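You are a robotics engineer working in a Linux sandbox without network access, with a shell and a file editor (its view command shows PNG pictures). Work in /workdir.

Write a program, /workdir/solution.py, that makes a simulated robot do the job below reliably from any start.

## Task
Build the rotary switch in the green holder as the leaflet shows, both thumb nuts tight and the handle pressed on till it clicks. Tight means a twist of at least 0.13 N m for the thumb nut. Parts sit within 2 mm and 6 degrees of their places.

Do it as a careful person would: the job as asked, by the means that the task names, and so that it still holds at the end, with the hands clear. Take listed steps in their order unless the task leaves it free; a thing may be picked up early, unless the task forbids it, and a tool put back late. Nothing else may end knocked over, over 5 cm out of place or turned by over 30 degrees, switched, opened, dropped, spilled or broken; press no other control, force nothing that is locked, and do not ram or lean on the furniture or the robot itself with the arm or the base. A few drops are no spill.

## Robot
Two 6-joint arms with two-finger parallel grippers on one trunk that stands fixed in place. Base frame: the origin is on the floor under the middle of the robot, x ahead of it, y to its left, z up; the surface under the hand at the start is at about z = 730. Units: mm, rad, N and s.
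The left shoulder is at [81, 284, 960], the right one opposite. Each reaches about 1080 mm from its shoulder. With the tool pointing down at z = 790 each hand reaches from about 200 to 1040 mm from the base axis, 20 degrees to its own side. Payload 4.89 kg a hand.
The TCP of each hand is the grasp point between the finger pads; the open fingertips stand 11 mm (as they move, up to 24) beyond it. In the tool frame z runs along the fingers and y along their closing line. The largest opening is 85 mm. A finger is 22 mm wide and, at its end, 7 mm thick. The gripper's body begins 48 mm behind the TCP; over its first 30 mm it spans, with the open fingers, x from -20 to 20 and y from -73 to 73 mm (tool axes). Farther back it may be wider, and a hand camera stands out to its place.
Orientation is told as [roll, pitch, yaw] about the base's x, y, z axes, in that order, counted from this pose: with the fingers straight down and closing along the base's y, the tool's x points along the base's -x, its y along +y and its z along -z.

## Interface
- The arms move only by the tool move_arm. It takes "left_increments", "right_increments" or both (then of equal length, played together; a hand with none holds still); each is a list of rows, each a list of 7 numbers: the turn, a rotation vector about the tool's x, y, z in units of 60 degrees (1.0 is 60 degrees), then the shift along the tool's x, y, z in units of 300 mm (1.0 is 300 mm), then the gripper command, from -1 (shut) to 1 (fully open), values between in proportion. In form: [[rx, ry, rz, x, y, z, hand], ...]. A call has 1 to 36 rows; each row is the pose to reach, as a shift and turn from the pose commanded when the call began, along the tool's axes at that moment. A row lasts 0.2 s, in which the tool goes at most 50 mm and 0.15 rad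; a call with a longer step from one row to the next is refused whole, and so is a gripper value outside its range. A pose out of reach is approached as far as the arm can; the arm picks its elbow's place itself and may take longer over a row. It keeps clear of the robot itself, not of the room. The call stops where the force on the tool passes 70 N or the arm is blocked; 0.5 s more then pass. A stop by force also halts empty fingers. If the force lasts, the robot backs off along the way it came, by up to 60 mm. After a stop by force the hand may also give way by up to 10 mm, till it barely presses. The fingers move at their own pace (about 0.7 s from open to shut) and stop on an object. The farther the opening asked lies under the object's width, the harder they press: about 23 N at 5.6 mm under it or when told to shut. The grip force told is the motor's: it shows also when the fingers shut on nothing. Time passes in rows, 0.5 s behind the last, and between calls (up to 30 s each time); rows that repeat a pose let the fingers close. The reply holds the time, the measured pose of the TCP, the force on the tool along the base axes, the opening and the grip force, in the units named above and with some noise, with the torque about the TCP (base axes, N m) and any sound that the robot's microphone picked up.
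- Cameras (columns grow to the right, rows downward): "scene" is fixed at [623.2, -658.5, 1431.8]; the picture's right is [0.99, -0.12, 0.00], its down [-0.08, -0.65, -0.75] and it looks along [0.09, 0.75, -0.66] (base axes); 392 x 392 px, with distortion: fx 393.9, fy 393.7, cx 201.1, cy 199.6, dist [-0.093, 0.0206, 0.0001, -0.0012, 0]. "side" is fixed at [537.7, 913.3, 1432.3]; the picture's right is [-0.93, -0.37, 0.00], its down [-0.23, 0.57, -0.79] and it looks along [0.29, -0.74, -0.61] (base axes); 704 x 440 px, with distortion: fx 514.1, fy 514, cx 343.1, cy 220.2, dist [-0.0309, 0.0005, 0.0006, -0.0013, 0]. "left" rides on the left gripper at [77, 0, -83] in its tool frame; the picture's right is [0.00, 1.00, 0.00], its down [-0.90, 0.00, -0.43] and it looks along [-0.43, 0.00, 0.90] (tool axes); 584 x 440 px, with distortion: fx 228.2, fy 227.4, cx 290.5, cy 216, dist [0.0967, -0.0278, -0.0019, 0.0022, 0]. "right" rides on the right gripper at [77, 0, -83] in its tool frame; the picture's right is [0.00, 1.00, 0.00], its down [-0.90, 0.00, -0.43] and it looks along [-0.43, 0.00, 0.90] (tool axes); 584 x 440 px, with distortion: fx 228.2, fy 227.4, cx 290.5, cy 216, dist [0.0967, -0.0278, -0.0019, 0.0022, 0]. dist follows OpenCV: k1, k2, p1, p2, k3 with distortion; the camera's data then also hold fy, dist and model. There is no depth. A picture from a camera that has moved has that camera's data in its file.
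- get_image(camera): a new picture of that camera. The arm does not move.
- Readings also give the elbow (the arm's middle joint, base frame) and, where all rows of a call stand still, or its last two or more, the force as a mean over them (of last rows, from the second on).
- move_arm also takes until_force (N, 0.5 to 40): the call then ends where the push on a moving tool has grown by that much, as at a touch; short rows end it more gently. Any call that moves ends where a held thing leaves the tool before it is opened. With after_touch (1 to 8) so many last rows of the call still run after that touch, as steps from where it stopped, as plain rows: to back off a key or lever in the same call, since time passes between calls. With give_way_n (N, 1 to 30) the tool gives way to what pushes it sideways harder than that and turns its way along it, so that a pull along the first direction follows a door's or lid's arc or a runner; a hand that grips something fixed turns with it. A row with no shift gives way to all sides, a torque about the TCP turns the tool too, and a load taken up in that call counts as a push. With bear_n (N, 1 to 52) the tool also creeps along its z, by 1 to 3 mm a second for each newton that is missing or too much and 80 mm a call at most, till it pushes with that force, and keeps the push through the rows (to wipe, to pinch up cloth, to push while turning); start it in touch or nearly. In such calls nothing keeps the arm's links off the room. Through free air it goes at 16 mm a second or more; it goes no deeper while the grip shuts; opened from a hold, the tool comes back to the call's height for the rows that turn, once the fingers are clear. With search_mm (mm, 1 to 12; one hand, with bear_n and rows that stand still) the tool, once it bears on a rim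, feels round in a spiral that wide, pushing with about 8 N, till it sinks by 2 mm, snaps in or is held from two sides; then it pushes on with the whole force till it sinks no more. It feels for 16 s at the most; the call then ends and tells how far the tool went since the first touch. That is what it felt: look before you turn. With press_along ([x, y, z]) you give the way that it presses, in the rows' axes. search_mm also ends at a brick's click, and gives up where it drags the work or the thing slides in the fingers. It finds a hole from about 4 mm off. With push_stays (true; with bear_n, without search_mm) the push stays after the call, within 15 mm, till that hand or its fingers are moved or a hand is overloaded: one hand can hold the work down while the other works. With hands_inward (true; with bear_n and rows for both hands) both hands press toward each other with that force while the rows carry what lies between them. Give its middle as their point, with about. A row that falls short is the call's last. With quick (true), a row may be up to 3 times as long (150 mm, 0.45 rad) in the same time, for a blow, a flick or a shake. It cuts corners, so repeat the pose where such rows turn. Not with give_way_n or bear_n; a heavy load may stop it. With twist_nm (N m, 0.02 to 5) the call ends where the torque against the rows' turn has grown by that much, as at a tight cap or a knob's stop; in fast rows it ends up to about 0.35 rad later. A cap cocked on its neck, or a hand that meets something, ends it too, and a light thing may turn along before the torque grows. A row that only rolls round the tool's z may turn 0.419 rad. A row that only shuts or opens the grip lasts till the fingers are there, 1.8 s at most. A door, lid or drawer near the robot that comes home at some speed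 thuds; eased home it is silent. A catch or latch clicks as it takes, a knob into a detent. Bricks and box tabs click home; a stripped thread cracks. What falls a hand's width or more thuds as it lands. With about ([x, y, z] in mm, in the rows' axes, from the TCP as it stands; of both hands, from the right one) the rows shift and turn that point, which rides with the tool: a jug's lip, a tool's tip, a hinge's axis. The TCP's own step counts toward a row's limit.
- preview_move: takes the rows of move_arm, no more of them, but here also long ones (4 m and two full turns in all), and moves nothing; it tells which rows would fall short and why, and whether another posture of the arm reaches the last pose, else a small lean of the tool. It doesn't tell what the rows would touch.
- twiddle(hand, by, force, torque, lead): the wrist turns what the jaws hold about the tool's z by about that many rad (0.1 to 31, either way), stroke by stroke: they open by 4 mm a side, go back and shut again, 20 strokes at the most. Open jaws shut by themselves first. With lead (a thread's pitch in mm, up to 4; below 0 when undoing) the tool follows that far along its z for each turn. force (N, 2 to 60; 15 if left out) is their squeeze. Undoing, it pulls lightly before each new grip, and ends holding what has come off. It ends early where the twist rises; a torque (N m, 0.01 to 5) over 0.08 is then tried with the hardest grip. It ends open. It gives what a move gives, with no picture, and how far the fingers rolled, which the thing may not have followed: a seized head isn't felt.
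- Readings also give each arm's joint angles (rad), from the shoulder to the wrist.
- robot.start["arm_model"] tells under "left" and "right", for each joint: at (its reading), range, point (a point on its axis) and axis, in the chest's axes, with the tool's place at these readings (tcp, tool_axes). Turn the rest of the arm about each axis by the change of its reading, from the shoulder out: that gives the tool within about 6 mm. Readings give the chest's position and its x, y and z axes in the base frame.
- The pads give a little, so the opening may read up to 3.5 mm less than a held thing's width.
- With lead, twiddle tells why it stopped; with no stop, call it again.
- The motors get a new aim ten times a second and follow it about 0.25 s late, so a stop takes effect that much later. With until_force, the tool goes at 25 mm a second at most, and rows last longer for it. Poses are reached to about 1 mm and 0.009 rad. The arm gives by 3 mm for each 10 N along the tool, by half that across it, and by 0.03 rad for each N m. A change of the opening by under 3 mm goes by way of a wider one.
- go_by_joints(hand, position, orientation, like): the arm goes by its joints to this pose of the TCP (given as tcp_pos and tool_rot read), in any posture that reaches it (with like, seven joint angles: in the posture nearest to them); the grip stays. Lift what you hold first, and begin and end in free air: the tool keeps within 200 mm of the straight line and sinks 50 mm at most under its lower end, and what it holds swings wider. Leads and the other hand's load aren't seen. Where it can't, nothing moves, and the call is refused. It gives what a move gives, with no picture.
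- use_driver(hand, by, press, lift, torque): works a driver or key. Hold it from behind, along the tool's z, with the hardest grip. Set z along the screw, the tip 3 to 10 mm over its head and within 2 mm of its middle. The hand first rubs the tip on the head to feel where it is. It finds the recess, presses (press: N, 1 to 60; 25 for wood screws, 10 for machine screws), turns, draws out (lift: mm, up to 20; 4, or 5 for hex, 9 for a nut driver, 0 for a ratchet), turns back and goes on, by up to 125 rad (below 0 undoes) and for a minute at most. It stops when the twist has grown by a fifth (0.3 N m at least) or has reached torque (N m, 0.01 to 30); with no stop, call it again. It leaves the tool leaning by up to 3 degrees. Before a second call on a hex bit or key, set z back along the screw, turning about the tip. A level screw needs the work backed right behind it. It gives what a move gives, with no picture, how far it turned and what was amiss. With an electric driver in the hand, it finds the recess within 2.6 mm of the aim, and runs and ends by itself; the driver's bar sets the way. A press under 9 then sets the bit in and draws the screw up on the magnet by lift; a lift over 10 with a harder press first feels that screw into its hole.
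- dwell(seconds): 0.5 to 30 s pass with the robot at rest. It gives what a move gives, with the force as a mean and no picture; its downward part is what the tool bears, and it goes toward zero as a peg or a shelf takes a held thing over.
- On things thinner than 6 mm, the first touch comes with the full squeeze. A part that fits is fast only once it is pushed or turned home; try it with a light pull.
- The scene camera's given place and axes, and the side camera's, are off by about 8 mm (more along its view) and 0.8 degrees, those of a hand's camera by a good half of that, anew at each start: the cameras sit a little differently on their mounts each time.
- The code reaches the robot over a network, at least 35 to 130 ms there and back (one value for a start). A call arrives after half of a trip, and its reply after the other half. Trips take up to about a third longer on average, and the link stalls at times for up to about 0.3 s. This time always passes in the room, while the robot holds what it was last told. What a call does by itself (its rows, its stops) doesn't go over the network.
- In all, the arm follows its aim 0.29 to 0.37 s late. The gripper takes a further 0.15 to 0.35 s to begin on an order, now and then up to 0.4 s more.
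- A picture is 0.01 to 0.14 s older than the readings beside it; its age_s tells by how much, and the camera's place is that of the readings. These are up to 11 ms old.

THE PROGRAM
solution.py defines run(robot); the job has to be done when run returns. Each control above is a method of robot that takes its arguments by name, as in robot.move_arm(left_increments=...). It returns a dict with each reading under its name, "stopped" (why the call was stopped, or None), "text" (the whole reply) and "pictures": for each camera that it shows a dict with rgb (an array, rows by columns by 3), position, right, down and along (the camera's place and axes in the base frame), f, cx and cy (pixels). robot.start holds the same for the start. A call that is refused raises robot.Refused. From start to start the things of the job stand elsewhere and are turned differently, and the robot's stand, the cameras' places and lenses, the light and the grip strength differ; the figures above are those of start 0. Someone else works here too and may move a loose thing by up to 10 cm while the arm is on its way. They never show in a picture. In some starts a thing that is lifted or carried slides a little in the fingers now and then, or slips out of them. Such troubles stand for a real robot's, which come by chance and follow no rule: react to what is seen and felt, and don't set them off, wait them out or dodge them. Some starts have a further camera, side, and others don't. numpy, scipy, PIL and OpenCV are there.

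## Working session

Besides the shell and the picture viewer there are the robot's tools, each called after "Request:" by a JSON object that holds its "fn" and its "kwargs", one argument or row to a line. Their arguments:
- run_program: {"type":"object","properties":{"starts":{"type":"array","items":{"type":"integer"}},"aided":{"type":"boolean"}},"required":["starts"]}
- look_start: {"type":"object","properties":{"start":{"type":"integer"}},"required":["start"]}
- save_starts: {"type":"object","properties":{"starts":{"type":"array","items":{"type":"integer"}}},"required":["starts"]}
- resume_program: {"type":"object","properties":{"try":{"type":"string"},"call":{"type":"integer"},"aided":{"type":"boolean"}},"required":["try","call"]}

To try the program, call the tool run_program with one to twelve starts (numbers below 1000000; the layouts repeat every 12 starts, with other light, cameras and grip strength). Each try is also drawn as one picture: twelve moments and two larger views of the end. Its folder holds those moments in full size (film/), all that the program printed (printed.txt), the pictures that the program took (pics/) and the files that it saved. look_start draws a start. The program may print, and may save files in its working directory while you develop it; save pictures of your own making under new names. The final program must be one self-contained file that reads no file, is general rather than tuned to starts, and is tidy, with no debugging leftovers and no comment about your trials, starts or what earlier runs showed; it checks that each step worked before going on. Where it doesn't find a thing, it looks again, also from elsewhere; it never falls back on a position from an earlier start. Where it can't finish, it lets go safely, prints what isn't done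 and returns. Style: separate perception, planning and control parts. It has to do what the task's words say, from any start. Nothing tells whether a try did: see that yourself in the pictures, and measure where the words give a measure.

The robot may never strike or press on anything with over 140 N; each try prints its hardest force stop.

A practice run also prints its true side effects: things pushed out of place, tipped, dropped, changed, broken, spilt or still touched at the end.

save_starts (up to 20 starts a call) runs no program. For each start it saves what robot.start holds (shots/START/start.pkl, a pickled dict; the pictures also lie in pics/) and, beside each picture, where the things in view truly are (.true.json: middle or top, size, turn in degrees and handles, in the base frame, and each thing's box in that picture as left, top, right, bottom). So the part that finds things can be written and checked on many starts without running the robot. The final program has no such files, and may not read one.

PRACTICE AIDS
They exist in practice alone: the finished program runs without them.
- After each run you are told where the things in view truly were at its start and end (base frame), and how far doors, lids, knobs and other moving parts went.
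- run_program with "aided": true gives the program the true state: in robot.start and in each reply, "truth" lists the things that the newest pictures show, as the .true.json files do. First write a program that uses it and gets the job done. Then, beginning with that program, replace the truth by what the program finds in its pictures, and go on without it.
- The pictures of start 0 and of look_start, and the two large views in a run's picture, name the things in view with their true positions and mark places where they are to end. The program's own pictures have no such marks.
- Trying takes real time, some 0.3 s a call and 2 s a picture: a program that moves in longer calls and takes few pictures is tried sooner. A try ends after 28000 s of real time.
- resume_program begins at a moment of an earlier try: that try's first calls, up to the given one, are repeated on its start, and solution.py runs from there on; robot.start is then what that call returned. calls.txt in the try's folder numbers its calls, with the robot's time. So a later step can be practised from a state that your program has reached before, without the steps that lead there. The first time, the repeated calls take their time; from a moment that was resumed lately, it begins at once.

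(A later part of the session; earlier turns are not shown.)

```bash
cd /workdir; ls; wc -l src/*.py dev/*.py; cat src/a_head.py src/b_geometry.py src/c_kit.py
```

```text
data
dev
pics
runs
shots
solution.py
src
start0
tmp
   13 src/a_head.py
  135 src/b_geometry.py
  204 src/c_kit.py
  357 src/d_perception.py
   60 src/e_planning.py
  102 src/f_control.py
    4 dev/build.py
   13 dev/cam.py
   18 dev/e1.py
   49 dev/e2.py
   37 dev/e3.py
   31 dev/e4.py
    5 dev/lib.py
    8 dev/m1.py
   12 dev/m2.py
  144 dev/meas.py
   37 dev/mini.py
   19 dev/mosaic.py
   29 dev/off.py
   18 dev/sheet.py
    9 dev/show.py
   11 dev/t_cal.py
   53 dev/t_dims.py
   22 dev/t_find.py
   21 dev/t_find2.py
   21 dev/t_parts.py
   11 dev/t_tmp.py
    9 dev/truth.py
   33 dev/x_collect.py
   27 dev/x_common.py
   53 dev/x_mech.py
   18 dev/x_r2.py
 1583 total
"""Builds the rotary switch in the green holder, step by step as the leaflet shows.

Sections: geometry, the kit (shapes and steps), perception, planning, control, the job.
Lengths are in mm, angles in rad, forces in N; poses are in the base frame unless named otherwise.
"""
from dataclasses import dataclass, field
from functools import lru_cache
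from itertools import product

import cv2
import numpy as np
from scipy.spatial.transform import Rotation


# ======================================================================================
# Geometry
# ======================================================================================

UP = np.array([0.0, 0.0, 1.0])
FINGERS_DOWN = np.diag([-1.0, 1.0, -1.0])
QUARTER = np.pi / 2


def turn(vector):
    """Rotation matrix of a rotation vector."""
    return cv2.Rodrigues(np.asarray(vector, float))[0]


def turn_vector(matrix):
    return Rotation.from_matrix(matrix).as_rotvec()


def about_z(angle):
    c, s = np.cos(angle), np.sin(angle)
    return np.array([[c, -s, 0.0], [s, c, 0.0], [0.0, 0.0, 1.0]])


def wrap(angle, period=2 * np.pi):
    return (angle + period / 2) % period - period / 2


def norm(vectors):
    return np.linalg.norm(vectors, axis=-1)


def unit(vectors):
    return vectors / np.maximum(norm(vectors), 1e-9)[..., None]


class Pose:
    """A rigid placement: position p and axes R (as columns)."""

    def __init__(self, p=(0, 0, 0), R=None):
        self.p = np.array(p, float)
        self.R = np.eye(3) if R is None else R

    @staticmethod
    def upright(x, y, z, yaw=0.0):
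        return Pose((x, y, z), about_z(yaw))

    def __matmul__(self, other):
        return Pose(self.p + self.R @ other.p, self.R @ other.R)

    def inverse(self):
        return Pose(-self.R.T @ self.p, self.R.T)

    def apply(self, points):
        return np.asarray(points) @ self.R.T + self.p

    def local(self, points):
        return (np.asarray(points) - self.p) @ self.R

    def shifted(self, by):
        return Pose(self.p + by, self.R)

    def raised(self, by):
        return self.shifted(UP * by)

    def at_height(self, z):
        return self.raised(z - self.p[2])

    @property
    def yaw(self):
        return np.arctan2(self.R[1, 0], self.R[0, 0])


def tool_axes(yaw, lean=(0.0, 0.0)):
    """Axes of a tool turned by yaw whose fingers then swing from straight down toward lean (x, y)."""
    return turn((lean[1], -lean[0], 0.0)) @ about_z(yaw) @ FINGERS_DOWN


def yaw_and_lean(axes):
    """The inverse of tool_axes."""
    lean = unit(axes[:2, 2]) * np.arccos(np.clip(-axes[2, 2], -1, 1))
    flat = turn((-lean[1], lean[0], 0.0)) @ axes @ FINGERS_DOWN
    return np.arctan2(flat[1, 0], flat[0, 0]), lean


class Kinematics:
    """Reach and wrist range of one arm, from the arm model that the robot reports."""

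    MAX_STRETCH = 0.995
    MIN_STRETCH = 0.3

    def __init__(self, model, chest):
        points = np.array(model['point'], float)
        hinge = np.array(model['axis'][1], float)
        tcp, along = np.array(model['tcp'], float), np.array(model['tool_axes'][2], float)

        def span(a, b):
            return norm(np.cross(b - a, hinge))

        self.shoulder = points[0] + chest
        self.length = span(points[1], points[3]) + span(points[3], points[4])
        self.hand = abs((tcp - points[5]) @ along)
        wrist = tcp - self.hand * along
        self.offset = (wrist - points[0]) @ hinge
        self.knuckle = span(points[4], wrist)
        self.roll_limit = model['range'][6][1] - 0.1

    def _posture(self, pose):
        wrist = pose.p - self.hand * pose.R[:, 2] - self.shoulder
        distance = max(norm(wrist[:2]), abs(self.offset) + 1)
        heading = np.arctan2(wrist[1], wrist[0]) - np.arcsin(self.offset / distance)
        hinge = np.array([-np.sin(heading), np.cos(heading), 0.0])
        outward = unit(np.cross(pose.R[:, 2], hinge))
        stretch = norm(wrist - self.offset * hinge - self.knuckle * outward) / self.length
        roll = np.arctan2(pose.R[:, 1] @ -outward, pose.R[:, 1] @ np.cross(outward, pose.R[:, 2]))
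        return heading, stretch, roll

    def heading(self, pose):
        return self._posture(pose)[0]

    def stretch(self, pose):
        return self._posture(pose)[1]

    def roll(self, pose):
        return self._posture(pose)[2]

    def reaches(self, *poses):
        return all(self.MIN_STRETCH < stretch < self.MAX_STRETCH and abs(roll) < self.roll_limit
                   for _, stretch, roll in map(self._posture, poses))

    def unwound_yaw(self, pose):
        """The tool's yaw, counted so that going evenly between two of them keeps the wrist in range."""
        near = self.heading(pose) + self.roll(pose)
        return near + wrap(yaw_and_lean(pose.R)[0] - near)


# ======================================================================================
# The hand and the kit
# ======================================================================================

TABLE = 730.0
FULL_GAP = 85.0
CAMERA_TILT = np.arctan2(0.43, 0.9028)
CAMERA_IN_TOOL = Pose((76.9, 0.0, -82.75), np.array([[0, -np.cos(CAMERA_TILT), -np.sin(CAMERA_TILT)],
                                                     [1, 0, 0],
                                                     [0, -np.sin(CAMERA_TILT), np.cos(CAMERA_TILT)]]))


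def fingertip(gap):
    """How far the fingertips stand beyond the TCP: they swing on links as the gripper shuts."""
    return np.sqrt(57.5 ** 2 - (37 - (85.4 - gap) / 2) ** 2) - 33


FINGER_BOXES = 5


def hand_boxes(gap):
    """The hand as boxes (low corner, high corner) in the tool frame; each has a mirror image in y."""
    half, tip = gap / 2, fingertip(gap)
    return np.array([
        [(-11, half, tip - 5), (11, half + 7, tip)],
        [(-11, half, tip - 38), (11, half + 13, tip - 5)],
        [(-14, half, tip - 58), (14, half + 31, tip - 38)],
        [(-19.5, 7, -48), (19.5, half + 19, tip - 37)],
        [(-20, 0, -107), (20, 75, -48)],
        [(-58, 0, -150), (40, 40, -85)],
        [(40, 0, -130), (98, 28, -78)],
        [(-60, 0, -310), (60, 60, -150)]], float)


@dataclass(frozen=True)
class Prism:
    """An upright block or, if hollow, a recess. Its plan is a rounded rectangle or (radius None) an ellipse."""
    size: tuple
    span: tuple
    radius: float | None = 0.0
    at: tuple = (0.0, 0.0)
    hollow: bool = False
    trust: tuple = (1.0, 0.3, 0.6)      # how well its top edge, foot and flanks show in pictures

    def outline(self, spacing):
        """Points round the plan and their outward normals."""
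        half = np.array(self.size) / 2
        if self.radius is None:
            angles = np.linspace(0, 2 * np.pi, max(8, int(np.pi * half.sum() / spacing)), endpoint=False)
            circle = np.c_[np.cos(angles), np.sin(angles)]
            return circle * half + self.at, unit(circle / half)
        points, normals = [], []
        for quadrant in range(4):
            a, b = half[::-1] if quadrant % 2 else half
            straight = b - max(self.radius, 0.7)
            along = np.linspace(-straight, straight, max(2, int(2 * straight / spacing) + 1))
            count = int(self.radius * QUARTER / spacing)
            angles = (np.arange(count) + 0.5) / max(count, 1) * QUARTER
            arc = np.c_[np.cos(angles), np.sin(angles)]
            flat = about_z(quadrant * QUARTER)[:2, :2].T
            points += [np.c_[np.full(len(along), a), along] @ flat, ((a, b) + (arc - 1) * self.radius) @ flat]
            normals += [np.tile(flat[0], (len(along), 1)), arc @ flat]
        return np.concatenate(points) + self.at, np.concatenate(normals)

    def covers(self, points, margin=0.0):
        """Which points lie within the plan, grown by the margin."""
        x, y = np.abs(points[..., 0] - self.at[0]), np.abs(points[..., 1] - self.at[1])
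        a, b = self.size[0] / 2 + margin, self.size[1] / 2 + margin
        if self.radius is None:
            return (x / a) ** 2 + (y / b) ** 2 <= 1
        r = self.radius
        return np.maximum(x - a + r, 0) ** 2 + np.maximum(y - b + r, 0) ** 2 <= r * r


def recess(size, span, radius=0.0, at=(0.0, 0.0), floor=0.0, rim=1.0):
    return Prism(size, span, radius, at, True, (rim, floor, 0.0))


def mark(size, z, radius=0.0, at=(0.0, 0.0), trust=1.0):
    """Something flat on a face, which shows by its outline only."""
    return Prism(size, (z - 0.01, z), radius, at, True, (trust, 0.0, 0.0))


class Shape:
    """A thing as prisms in its own frame, whose origin is the middle of its underside."""

    def __init__(self, name, colour, prisms, symmetry=np.pi):
        self.name, self.colour, self.prisms, self.symmetry = name, colour, prisms, symmetry
        self.blocks = [p for p in prisms if not p.hollow]
        self.height = max(p.span[1] for p in self.blocks)
        self.radius = max(norm(p.outline(1.0)[0]).max() for p in self.blocks)
        self.spacing = float(np.clip(self.radius / 16, 0.9, 3.0))
        rims = [(p, *p.outline(self.spacing), z, trust) for p in prisms
                for z, trust in zip(p.span[::-1], p.trust) if trust]
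        self.rim_points = np.concatenate([np.c_[xy, np.full(len(xy), z)] for _, xy, _, z, _ in rims])
        self.rim_tangents = np.concatenate([np.c_[-n[:, 1], n[:, 0], np.zeros(len(n))] for _, _, n, _, _ in rims])
        self.rim_trust = np.concatenate([np.full(len(xy), trust) for _, xy, _, _, trust in rims])
        self.flanks = [(p, p.outline(0.4)[0]) for p in self.blocks if p.trust[2]]
        self.skin = self._skin()
        self.face = self._face()

    def _skin(self):
        """Points over the outside, for keeping clear of it."""
        rings = []
        for block in self.blocks:
            outline = block.outline(3.0)[0]
            for z in np.linspace(*block.span, 2 + int(np.diff(block.span)[0] / 8)):
                rings.append(np.c_[outline, np.full(len(outline), z)])
            top = self._grid(block, 6.0)
            rings.append(top[block.covers(top)])
        return np.concatenate(rings)

    def _face(self):
        """Points on the first block's top, away from edges, where its colour shows."""
        block = self.prisms[0]
        top = self._grid(block, self.spacing * 1.3)
        keep = block.covers(top, -1.0)
        for other in self.prisms[1:]:
            if other.span[1] >= block.span[1] > other.span[0] - 0.1 and other.span[1] - other.span[0] > 0.1:
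                keep &= ~other.covers(top, 1.0)
        return top[keep]

    @staticmethod
    def _grid(block, step):
        x, y = (np.arange(-int(s / 2 / step), int(s / 2 / step) + 1) * step + c for s, c in zip(block.size, block.at))
        return np.array([(a, b, block.span[1]) for a, b in product(x, y)])

    def solid(self, points, margin=0.0):
        inside = np.zeros(points.shape[:-1], bool)
        for prism in self.prisms:
            grow = -margin if prism.hollow else margin
            within = (points[..., 2] > prism.span[0]) & (points[..., 2] < prism.span[1]) & prism.covers(points, grow)
            inside = inside & ~within if prism.hollow else inside | within
        return inside

    def hides(self, points, eye, margin=-0.15):
        """Which points this shape hides from the eye; all in its own frame."""
        levels = np.unique([z + d for p in self.prisms for z in p.span for d in (-0.05, 0.4)]
                           + list(np.arange(2.0, self.height, 4.0)))
        rise = np.maximum(eye[2] - points[:, 2], 1e-3)
        share = (levels[levels < min(self.height, eye[2])] - points[:, 2:]) / rise[:, None]
        on_ray = points[:, None] + share[..., None] * (eye - points)[:, None]
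        return (self.solid(on_ray, margin) & (share * rise[:, None] > 0.1)).any(1)

    def edges(self, eye):
        """Points on the edges that show from the eye, their tangents and how far each is trusted."""
        points, tangents, trust = [self.rim_points], [self.rim_tangents], [self.rim_trust]
        for block, outline in self.flanks:
            to_middle, to_outline = np.array(block.at) - eye[:2], outline - eye[:2]
            if block.covers(eye, 2.0):
                continue
            bearing = np.arctan2(to_outline @ (-to_middle[1], to_middle[0]), to_outline @ to_middle)
            z = np.arange(block.span[0] + 1.5, block.span[1] - 1, self.spacing * 1.5)
            for index in (bearing.argmin(), bearing.argmax()):
                points.append(np.c_[np.tile(outline[index], (len(z), 1)), z])
                tangents.append(np.tile(UP, (len(z), 1)))
                trust.append(np.full(len(z), block.trust[2]))
        points, tangents, trust = map(np.concatenate, (points, tangents, trust))
        seen = ~self.hides(points, eye)
        return points[seen], tangents[seen], trust[seen]


ROD_OFFSET = 31.0
BRIDGE_OFFSET = 19.0
SIDES = (-1, 1)


def rod_holes(height):
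    return [recess((6.1, 6.1), (0, height), None, (s * ROD_OFFSET, 0)) for s in SIDES]


def cam(name, colour, size):
    return Shape(name, colour, [Prism(size, (0, 10.8), None), recess((10.6, 7.6), (0, 10.8))])


def screws(at, z):
    return [mark((6.4, 6.4), z + 0.8, None, (x * at[0], y * at[1]), 0.4) for x in SIDES for y in SIDES]


HOLDER = Shape('holder', 'green', [Prism((124.5, 99.8), (0, 17.8), 5, trust=(1, 0.1, 0.3)),
                                   recess((77, 57), (10, 17.8), floor=0.3), *screws((54.5, 43), 17.8)])
STAND = Shape('spindle stand', 'green', [Prism((55, 45), (0, 21.8), 5), *screws((19.5, 15.5), 21.8)])
SPINDLE = Shape('spindle', 'steel', [Prism((10, 7), (0, 87.5), trust=(0.5, 0.0, 1.0))])
REAR_PLATE = Shape('rear plate', 'black', [
    Prism((76, 56), (0, 17.8), 4), recess((10.6, 7.5), (8, 17.8)),
    *[Prism((4.6, 4.6), (17.8, 80.5), None, (s * ROD_OFFSET, 0), trust=(0.2, 0, 0.7)) for s in SIDES]])
DECK = Shape('deck', 'ivory', [
    Prism((75.8, 56), (0, 14.9), 3.6), *rod_holes(14.9),
    *[recess((17, 10), (10.5, 14.9), at=(0, s * BRIDGE_OFFSET)) for s in SIDES],
    recess((26, 24.2), (10.5, 14.9), 4), recess((14.8, 12), (0, 10.5), 2)])
FRONT_PLATE = Shape('front plate', 'black', [
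    Prism((76, 55.8), (0, 10.9), 4), *rod_holes(10.9),
    Prism((19.6, 16.8), (10.9, 17), trust=(0.7, 0.2, 0.3)), recess((14, 11), (0, 17), 2)])
MARKING_PLATE = Shape('marking plate', 'yellow', [Prism((40, 52), (0, 7.8), 4), recess((21, 18), (0, 7.8))])
RED_CAM = cam('red cam', 'red', (23.8, 17))
YELLOW_CAM = cam('yellow cam', 'yellow', (19, 21.8))
BLUE_CAM = cam('blue cam', 'blue', (21.8, 20))
BRIDGE = Shape('bridge', 'contact', [Prism((15.7, 9), (0, 10.6), 1), mark((13.4, 4.6), 11.3, trust=0.8),
                                     *[mark((3.6, 3.6), 11.6, None, (s * 4.8, 0), 0.3) for s in SIDES]])
NUT = Shape('thumb nut', 'brass', [Prism((17.2, 17.2), (3, 12), None), mark((5, 5), 12.7, None)], 0)
HANDLE = Shape('handle', 'red', [Prism((37, 11.2), (9.3, 25), 3.5, trust=(1, 0.2, 0.6)),
                                 Prism((25.7, 25.7), (0, 9.3), None, trust=(0.6, 0.3, 0.6))])
```

```bash
cd /workdir; cat src/d_perception.py
```

```text
# ======================================================================================
# Perception
# ======================================================================================

class CameraMount:
    """What is learnt about one hand camera."""

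    def __init__(self):
        self.told = CAMERA_IN_TOOL      # where the pictures' data put it on the tool
        self.offset = np.zeros(3)       # by how much those data differ from the arm's readings
        self.correction = Pose()        # from its told place to its real one

    def match_readings(self, views, tools):
        """Ties the pictures' camera data to the tool poses that were read with them."""
        axes = Rotation.from_matrix([tool.R.T @ view.told.R for view, tool in zip(views, tools)]).mean()
        rows = np.concatenate([np.c_[np.eye(3), tool.R] for tool in tools])
        spans = np.concatenate([view.told.p - tool.p for view, tool in zip(views, tools)])
        solution = np.linalg.solve(rows.T @ rows + np.diag([0.02, 0.02, 5, 0, 0, 0]), rows.T @ spans)
        self.offset, self.told = solution[:3], Pose(solution[3:], axes.as_matrix())


class View:
    """One picture with its camera. A hand camera's view also knows the hand, which hides part of it."""

    def __init__(self, picture, mount=None, gap=None):
        self.rgb = picture['rgb'].astype(np.float32)
        self.focal = np.array([picture['f'], picture.get('fy', picture['f'])])
        self.centre = np.array([picture['cx'], picture['cy']])
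        self.distortion = np.array(picture.get('dist', np.zeros(5)), float)
        axes = Rotation.from_matrix(np.array([picture[k] for k in ('right', 'down', 'along')], float).T)
        self.told = Pose(picture['position'], axes.as_matrix())
        self.mount, self.gap = mount or CameraMount(), gap
        self.limit = np.array(self.rgb.shape[1::-1]) - 1
        self._directions = None

    @property
    def camera(self):
        return self.told.shifted(-self.mount.offset) @ self.mount.correction

    @property
    def tool(self):
        return self.told.shifted(-self.mount.offset) @ self.mount.told.inverse()

    def project(self, points):
        """Pixels of the points; far outside the picture for those out of view."""
        local = self.camera.local(points)
        depth = np.maximum(local[..., 2], 1e-3)
        x, y = local[..., 0] / depth, local[..., 1] / depth
        k1, k2, p1, p2, _ = self.distortion
        r2 = x * x + y * y
        gain = 1 + r2 * (k1 + r2 * k2)
        pixels = np.stack([x * gain + 2 * p1 * x * y + p2 * (r2 + 2 * x * x),
                           y * gain + 2 * p2 * x * y + p1 * (r2 + 2 * y * y)], -1) * self.focal + self.centre
        pixels[r2 > 2.6] = -1000
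        return pixels

    def slopes(self, points):
        """Pixels of the points, and how they move (2 by 3) with each point."""
        pixels = self.project(points[:, None] + np.r_[np.zeros((1, 3)), np.eye(3) * 0.1])
        return pixels[:, 0], (pixels[:, 1:] - pixels[:, :1]).transpose(0, 2, 1) / 0.1

    def shows(self, points, border=3):
        """Which points lie in the picture and are not behind the hand."""
        pixels = self.project(points)
        shown = ((pixels >= border) & (pixels <= self.limit - border)).all(-1)
        if self.gap is None:
            return shown
        eye = (self.mount.told @ self.mount.correction).p
        rays = self.tool.local(points[shown]) - eye
        rays[np.abs(rays) < 1e-6] = 1e-6
        boxes = hand_boxes(self.gap)[:FINGER_BOXES] + np.array([[-1.0], [1.0]]) * 0.8
        hidden = np.zeros(len(rays), bool)
        for mirror in SIDES:
            flip = np.array([1, mirror, 1])
            for box in boxes:
                ends = (box[:, None] - eye * flip) / (rays * flip)
                hidden |= ends.min(0).max(1) < np.minimum(ends.max(0).min(1), 1.0)
        shown[shown] = ~hidden
        return shown

    def sample(self, pixels, interpolation=cv2.INTER_LINEAR):
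        pixels = pixels.astype(np.float32)
        return cv2.remap(self.rgb, pixels[..., 0], pixels[..., 1], interpolation, borderMode=cv2.BORDER_REPLICATE)

    def from_above(self, middle, size, step):
        """The level square round middle, redrawn as seen from above: colours, points and where it is seen."""
        offsets = np.arange(-size / 2, size / 2, step)
        points = middle + np.stack([*np.meshgrid(offsets, offsets), np.zeros((len(offsets),) * 2)], -1)
        coarse = self.shows(points[::4, ::4]).astype(np.uint8)
        seen = np.kron(coarse, np.ones((4, 4), np.uint8))[:len(offsets), :len(offsets)]
        return self.sample(self.project(points)), points, cv2.erode(seen, np.ones((5, 5))) > 0

    @property
    def directions(self):
        if self._directions is None:
            self._directions = edge_directions(self.rgb)
        return self._directions


def log_colour(rgb):
    return np.log(rgb + 25)


def edge_directions(rgb):
    """Per pixel, twice the angle of the colour gradient as a complex number, near 1 in size on clear edges."""
    smooth = cv2.GaussianBlur(log_colour(rgb), (0, 0), 0.7)
    gradient = (cv2.Scharr(smooth, -1, 1, 0) + 1j * cv2.Scharr(smooth, -1, 0, 1)) / 32
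    energy = (np.abs(gradient) ** 2).sum(2)
    floor = 0.03 ** 2 + 4 * np.median(energy) + 0.5 * cv2.GaussianBlur(energy, (0, 0), 2.0)
    return ((gradient ** 2).sum(2) / (energy + floor)).astype(np.complex64)


def picture_edges(view, shape, pose, cover=()):
    """The shape's edges that the view shows: points, pixels, their slopes, unit normals and trust."""
    eye = view.camera.p
    points, tangents, trust = shape.edges(pose.local(eye))
    points, tangents = pose.apply(points), tangents @ pose.R.T
    whole = trust.sum()
    keep = view.shows(points)
    for other, where in cover:
        keep &= ~other.hides(where.local(points), where.local(eye), 1.0)
    pixels, slopes = view.slopes(points[keep])
    tangents = np.einsum('nij,nj->ni', slopes, tangents[keep])
    trust = trust[keep] / whole * np.clip(norm(tangents) / norm(slopes[:, 0]), 0, 1)
    return points[keep], pixels, slopes, unit(tangents)[:, ::-1] * (1, -1), trust


def agreement(view, edges, shifts):
    """How well the picture's edges run along the given ones, for each shift of them: 0 to nearly 1."""
    _, pixels, slopes, normals, trust = edges
    moved = pixels[:, :, None].astype(np.float32) + slopes.astype(np.float32) @ shifts.T.astype(np.float32)
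    column, row = (np.clip(moved[:, i] + 0.5, 0, view.limit[i]).astype(np.int32) for i in (0, 1))
    wanted = (normals[:, 0] - 1j * normals[:, 1]) ** 2 * trust
    return (wanted.astype(np.complex64) @ view.directions[row, column]).real / max(trust.sum(), 0.45)


def search(view, shape, guess, reach, turn_by=np.pi, cover=()):
    """Tries all level shifts and turns round the guess. Returns the best pose and its agreement."""
    step = max(0.6, 1.1 * norm(guess.p - view.camera.p) / view.focal[0])
    count = int(np.ceil(reach / step))
    shifts = np.array([(x, y, 0) for x, y in product(np.arange(-count, count + 1) * step, repeat=2)]) @ guess.R.T
    turn_by = min(turn_by, shape.symmetry / 2)
    count = int(np.ceil(turn_by * shape.radius / step / 2.2))
    best, best_score = guess, -1.0
    for angle in np.arange(-count, count + 1) * turn_by / max(count, 1):
        pose = guess @ Pose(R=about_z(angle))
        scores = agreement(view, picture_edges(view, shape, pose, cover), shifts)
        if scores.max() > best_score:
            best, best_score = pose.shifted(shifts[scores.argmax()]), scores.max()
    return best, best_score


def measure_edges(view, shape, pose, reach, cover=()):
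    """Looks across each edge for its true place. Returns points, px per mm of each, misses in px, weights."""
    points, pixels, slopes, normals, trust = picture_edges(view, shape, pose, cover)
    if not len(points):
        return points, points, trust, trust
    across = np.arange(-reach - 1, reach + 1.01, 0.5)
    line = pixels[:, None] + across[:, None] * normals[:, None]
    along = (normals[:, ::-1] * (1, -1))[:, None]
    profile = sum(view.sample(line + k * along, cv2.INTER_CUBIC) for k in (-0.8, 0, 0.8)) / 3
    step, across = norm(profile[:, 2:] - profile[:, :-2]), across[2:-2]
    peak = (step[:, 1:-1] >= step[:, 2:]) & (step[:, 1:-1] > step[:, :-2])
    index = (step[:, 1:-1] * peak * np.exp(-(across / reach) ** 2)).argmax(1)
    rows = np.arange(len(points))
    before, at, after = (step[rows, index + k] for k in range(3))
    miss = across[index] + 0.25 * np.clip((before - after) / np.minimum(before - 2 * at + after, -1e-6), -1, 1)
    contrast = np.clip(at / (5 + 0.08 * profile.mean((1, 2))), 0, 1) * peak[rows, index]
    return points, np.einsum('ni,nij->nj', normals, slopes), miss, trust * contrast ** 2


def robust_step(jacobian, miss, weight, spread, so_far, scale):
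    """The change of the unknowns that explains the misses best, outliers set aside, given their spreads."""
    change = np.zeros(len(spread))
    stiffness = np.diag(np.asarray(spread, float) ** -2)
    for _ in range(5):
        pull = jacobian.T * (400 * weight / (1 + ((miss - jacobian @ change) / scale) ** 2))
        change = np.linalg.solve(pull @ jacobian + stiffness, pull @ miss - stiffness @ so_far)
    return change


def pose_jacobian(points, gains, pose):
    """How the misses change as the points shift and turn with the pose, along its own axes."""
    return np.c_[gains @ pose.R, np.cross(points - pose.p, gains) @ pose.R]


def nudged(pose, change):
    return pose @ Pose(change[:3], turn(change[3:]))


FIXED = 1e-5
ON_LEVEL = (5, 5, FIXED, FIXED, FIXED, 0.3)


def refine(views, shape, pose, spread=ON_LEVEL, cover=(), reaches=(2.5, 2, 1.5, 1.5)):
    """Fits the shape's edges to the views. Returns the pose and its mean agreement."""
    total = np.zeros(6)
    for reach in reaches:
        points, gains, miss, weight = map(np.concatenate, zip(*(measure_edges(v, shape, pose, reach, cover)
                                                                for v in views)))
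        change = robust_step(pose_jacobian(points, gains, pose), miss, weight, spread, total, reach * 0.3)
        pose, total = nudged(pose, change), total + change
    return pose, float(np.mean([agreement(v, picture_edges(v, shape, pose, cover), np.zeros((1, 3)))
                                for v in views]))


def adjust_mount(views, pose, measure, scales):
    """Fits the camera's mount and the pose of one fixed thing together to what measure finds in the views."""
    mount = views[0].mount
    spread = (20, 20, FIXED, FIXED, FIXED, 0.3, 8, 8, 8, 0.015, 0.015, 0.015)
    total = np.r_[np.zeros(6), mount.correction.p, turn_vector(mount.correction.R)]
    for scale in scales:
        rows = []
        for view in views:
            points, gains, miss, weight = measure(view, pose, scale)
            rows.append((np.c_[pose_jacobian(points, gains, pose), -pose_jacobian(points, gains, view.camera)],
                         miss, weight))
        change = robust_step(*map(np.concatenate, zip(*rows)), spread, total, scale * 0.3)
        pose, mount.correction = nudged(pose, change[:6]), nudged(mount.correction, change[6:])
        total += change
    return pose


def calibrate(views, shape, pose):
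    """Finds the mount of the views' camera from one fixed thing seen from all round.

    Returns the thing's pose and its agreement in each view.
    """
    sightings = {}

    def against_sighting(view, where, _):
        local, wanted, normals, trust = sightings[view]
        pixels, slopes = view.slopes(where.apply(local))
        gains = np.einsum('ni,nij->nj', normals, slopes)
        return where.apply(local), gains, ((wanted - pixels) * normals).sum(1), trust

    for reach, heights in ((26, (-14, -7, 0, 7, 14)), (6, (-3, 0, 3))):
        for view in views:
            found = [search(view, shape, pose.raised(height), reach, 0.03) for height in heights]
            seen, score = refine([view], shape, max(found, key=lambda f: f[1])[0], (5, 5, 5, 0.01, 0.01, 0.1))
            points, pixels, _, normals, trust = picture_edges(view, shape, seen)
            sightings[view] = seen.local(points), pixels, normals, trust * max(score, 0.0) ** 2
        pose = adjust_mount(views, pose, against_sighting, (40, 10, 3))
    pose = adjust_mount(views, pose, lambda view, where, reach: measure_edges(view, shape, where, reach),
                        (2.5, 2, 1.5, 1.5))
    return pose, [refine([view], shape, pose, reaches=())[1] for view in views]


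COLOUR_BOUNDS = {       # least and most of (log red/green, log green/blue, green)
    'red': ((0.25, -0.4, 0), (3.0, 0.5, 255)),
    'yellow': ((-0.15, 0.4, 50), (0.55, 3.0, 255)),
    'brass': ((-0.15, 0.25, 10), (0.7, 3.0, 255)),
    'blue': ((-2.0, -1.5, 20), (-0.08, -0.17, 255)),
    'green': ((-1.0, -0.15, 20), (0.03, 0.6, 255)),
    'contact': ((-0.15, -0.12, 40), (0.38, 0.75, 255)),
    'ivory': ((-0.18, -0.18, 70), (0.3, 0.4, 255)),
    'black': ((-0.2, -0.25, 0), (0.25, 0.3, 150)),
    'steel': ((-3.0, -3.0, 0), (3.0, 3.0, 255))}


def is_colour(rgb, name):
    logs = np.log(rgb + 8)
    values = np.stack([logs[..., 0] - logs[..., 1], logs[..., 1] - logs[..., 2], rgb[..., 1]], -1)
    low, high = COLOUR_BOUNDS[name]
    return ((values >= low) & (values <= high)).all(-1)


def has_its_colour(view, shape, pose):
    face = pose.apply(shape.face)
    face = face[view.shows(face)]
    return len(face) > 0.2 * len(shape.face) and bool(
        is_colour(np.median(view.sample(view.project(face)[None])[0], 0), shape.colour))


def peaks(values, radius, least, count):
    """Row and column of the highest local maxima."""
    rows, columns = np.nonzero((values >= cv2.dilate(values, np.ones((2 * radius + 1,) * 2))) & (values > least))
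    return [(rows[i], columns[i]) for i in np.argsort(-values[rows, columns])[:count]]


def outline_spots(view, shape, middle, size, count):
    """Rough poses within a square at which the outline of the shape's top may lie."""
    top, step = shape.prisms[0], shape.radius / 22
    colours, points, seen = view.from_above(np.array([*middle[:2], TABLE + top.span[1]]), size, step)
    directions = edge_directions(colours) * seen
    rims = [p.outline(step) for p in shape.prisms if abs(p.span[1] - top.span[1]) < 0.1]
    outline, normals = (np.concatenate(parts) @ (1, 1j) for parts in zip(*rims))
    yaws, scores = np.arange(0, np.pi, np.pi / 32), []
    for spin in np.exp(1j * yaws):
        kernel, cells = np.zeros((47, 47), np.complex64), np.round(outline * spin / step) + 23 + 23j
        np.add.at(kernel, (cells.imag.astype(int), cells.real.astype(int)), (normals * spin) ** 2 / len(outline))
        scores.append(sum(cv2.filter2D(part(directions).copy(), -1, part(kernel).copy(),
                                       borderType=cv2.BORDER_CONSTANT) for part in (np.real, np.imag)))
    scores = np.array(scores)
    return [Pose.upright(*points[cell][:2], TABLE, yaws[scores[:, cell[0], cell[1]].argmax()])
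            for cell in peaks(scores.max(0), 8, 0.17, count)]


def specks(view, middle, size):
    """Small things that stand out from the ground within a square: their places and the colours round them."""
    colours, points, seen = view.from_above(np.array([*middle[:2], TABLE + 7]), size, 1.0)
    small = cv2.resize(colours, None, fx=1 / 3, fy=1 / 3, interpolation=cv2.INTER_AREA).astype(np.uint8)
    ground = cv2.resize(cv2.medianBlur(small, 17), colours.shape[1::-1]).astype(np.float32)
    difference = log_colour(colours) - log_colour(ground)
    light = difference.mean(2, keepdims=True)
    contrast = np.hypot(light[..., 0], 2 * norm(difference - light)) * seen
    contrast = cv2.GaussianBlur(np.minimum(contrast, 0.5), (0, 0), 5)
    return [(points[r, c] - UP * 7, colours[max(r - 9, 0):r + 10, max(c - 9, 0):c + 10])
            for r, c in peaks(contrast, 7, 0.055, 60)]


@dataclass(eq=False)
class Sighting:
    shape: Shape
    pose: Pose
    score: float


def recognise(view, shape, guess, reach, turn_by=np.pi, cover=()):
    """The shape near the guess, or None if the view shows nothing of its form and colour there."""
    pose, score = search(view, shape, guess, reach, turn_by, cover)
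    if score < 0.2:
        return None
    pose, score = refine([view], shape, pose, cover=cover)
    return Sighting(shape, pose, score) if score > 0.25 and has_its_colour(view, shape, pose) else None


def covered(view, point, things, margin):
    """Whether one of the things (shape and pose) lies at the point or hides it."""
    return any(any(block.covers(pose.local(point), margin) for block in shape.blocks)
               or shape.hides(pose.local(point[None]), pose.local(view.camera.p), margin)[0]
               for shape, pose in things)


def find_parts(view, shapes, middle, size, known, is_open):
    """Sightings of the shapes on the table within a square, where is_open allows and nothing known is.

    Also returns the places of all small things seen there, whatever they are.
    """
    def free(point, things, margin):
        return is_open(view, point) and not covered(view, point + UP * 5, things, margin)

    found = []
    for pattern, kinds in ((REAR_PLATE, (DECK, FRONT_PLATE, REAR_PLATE)), (MARKING_PLATE, (MARKING_PLATE,))):
        kinds = [shape for shape in kinds if shape in shapes]
        for guess in outline_spots(view, pattern, middle, size, 8) if kinds else ():
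            if free(guess.p, known, 0.0):
                found += filter(None, (recognise(view, shape, guess, 7, 0.1) for shape in kinds))
    large = [*known, *((s.shape, s.pose) for s in found if s.score > 0.42)]
    places = [(place, colours) for place, colours in specks(view, middle, size) if free(place, large, 5.0)]
    for place, colours in places:
        for shape in shapes:
            if shape.radius < 25 and is_colour(colours, shape.colour).mean() > 0.12:
                found += filter(None, [recognise(view, shape, Pose(place), 5 + shape.radius * 0.35)])
    return found, [place for place, _ in places]
```

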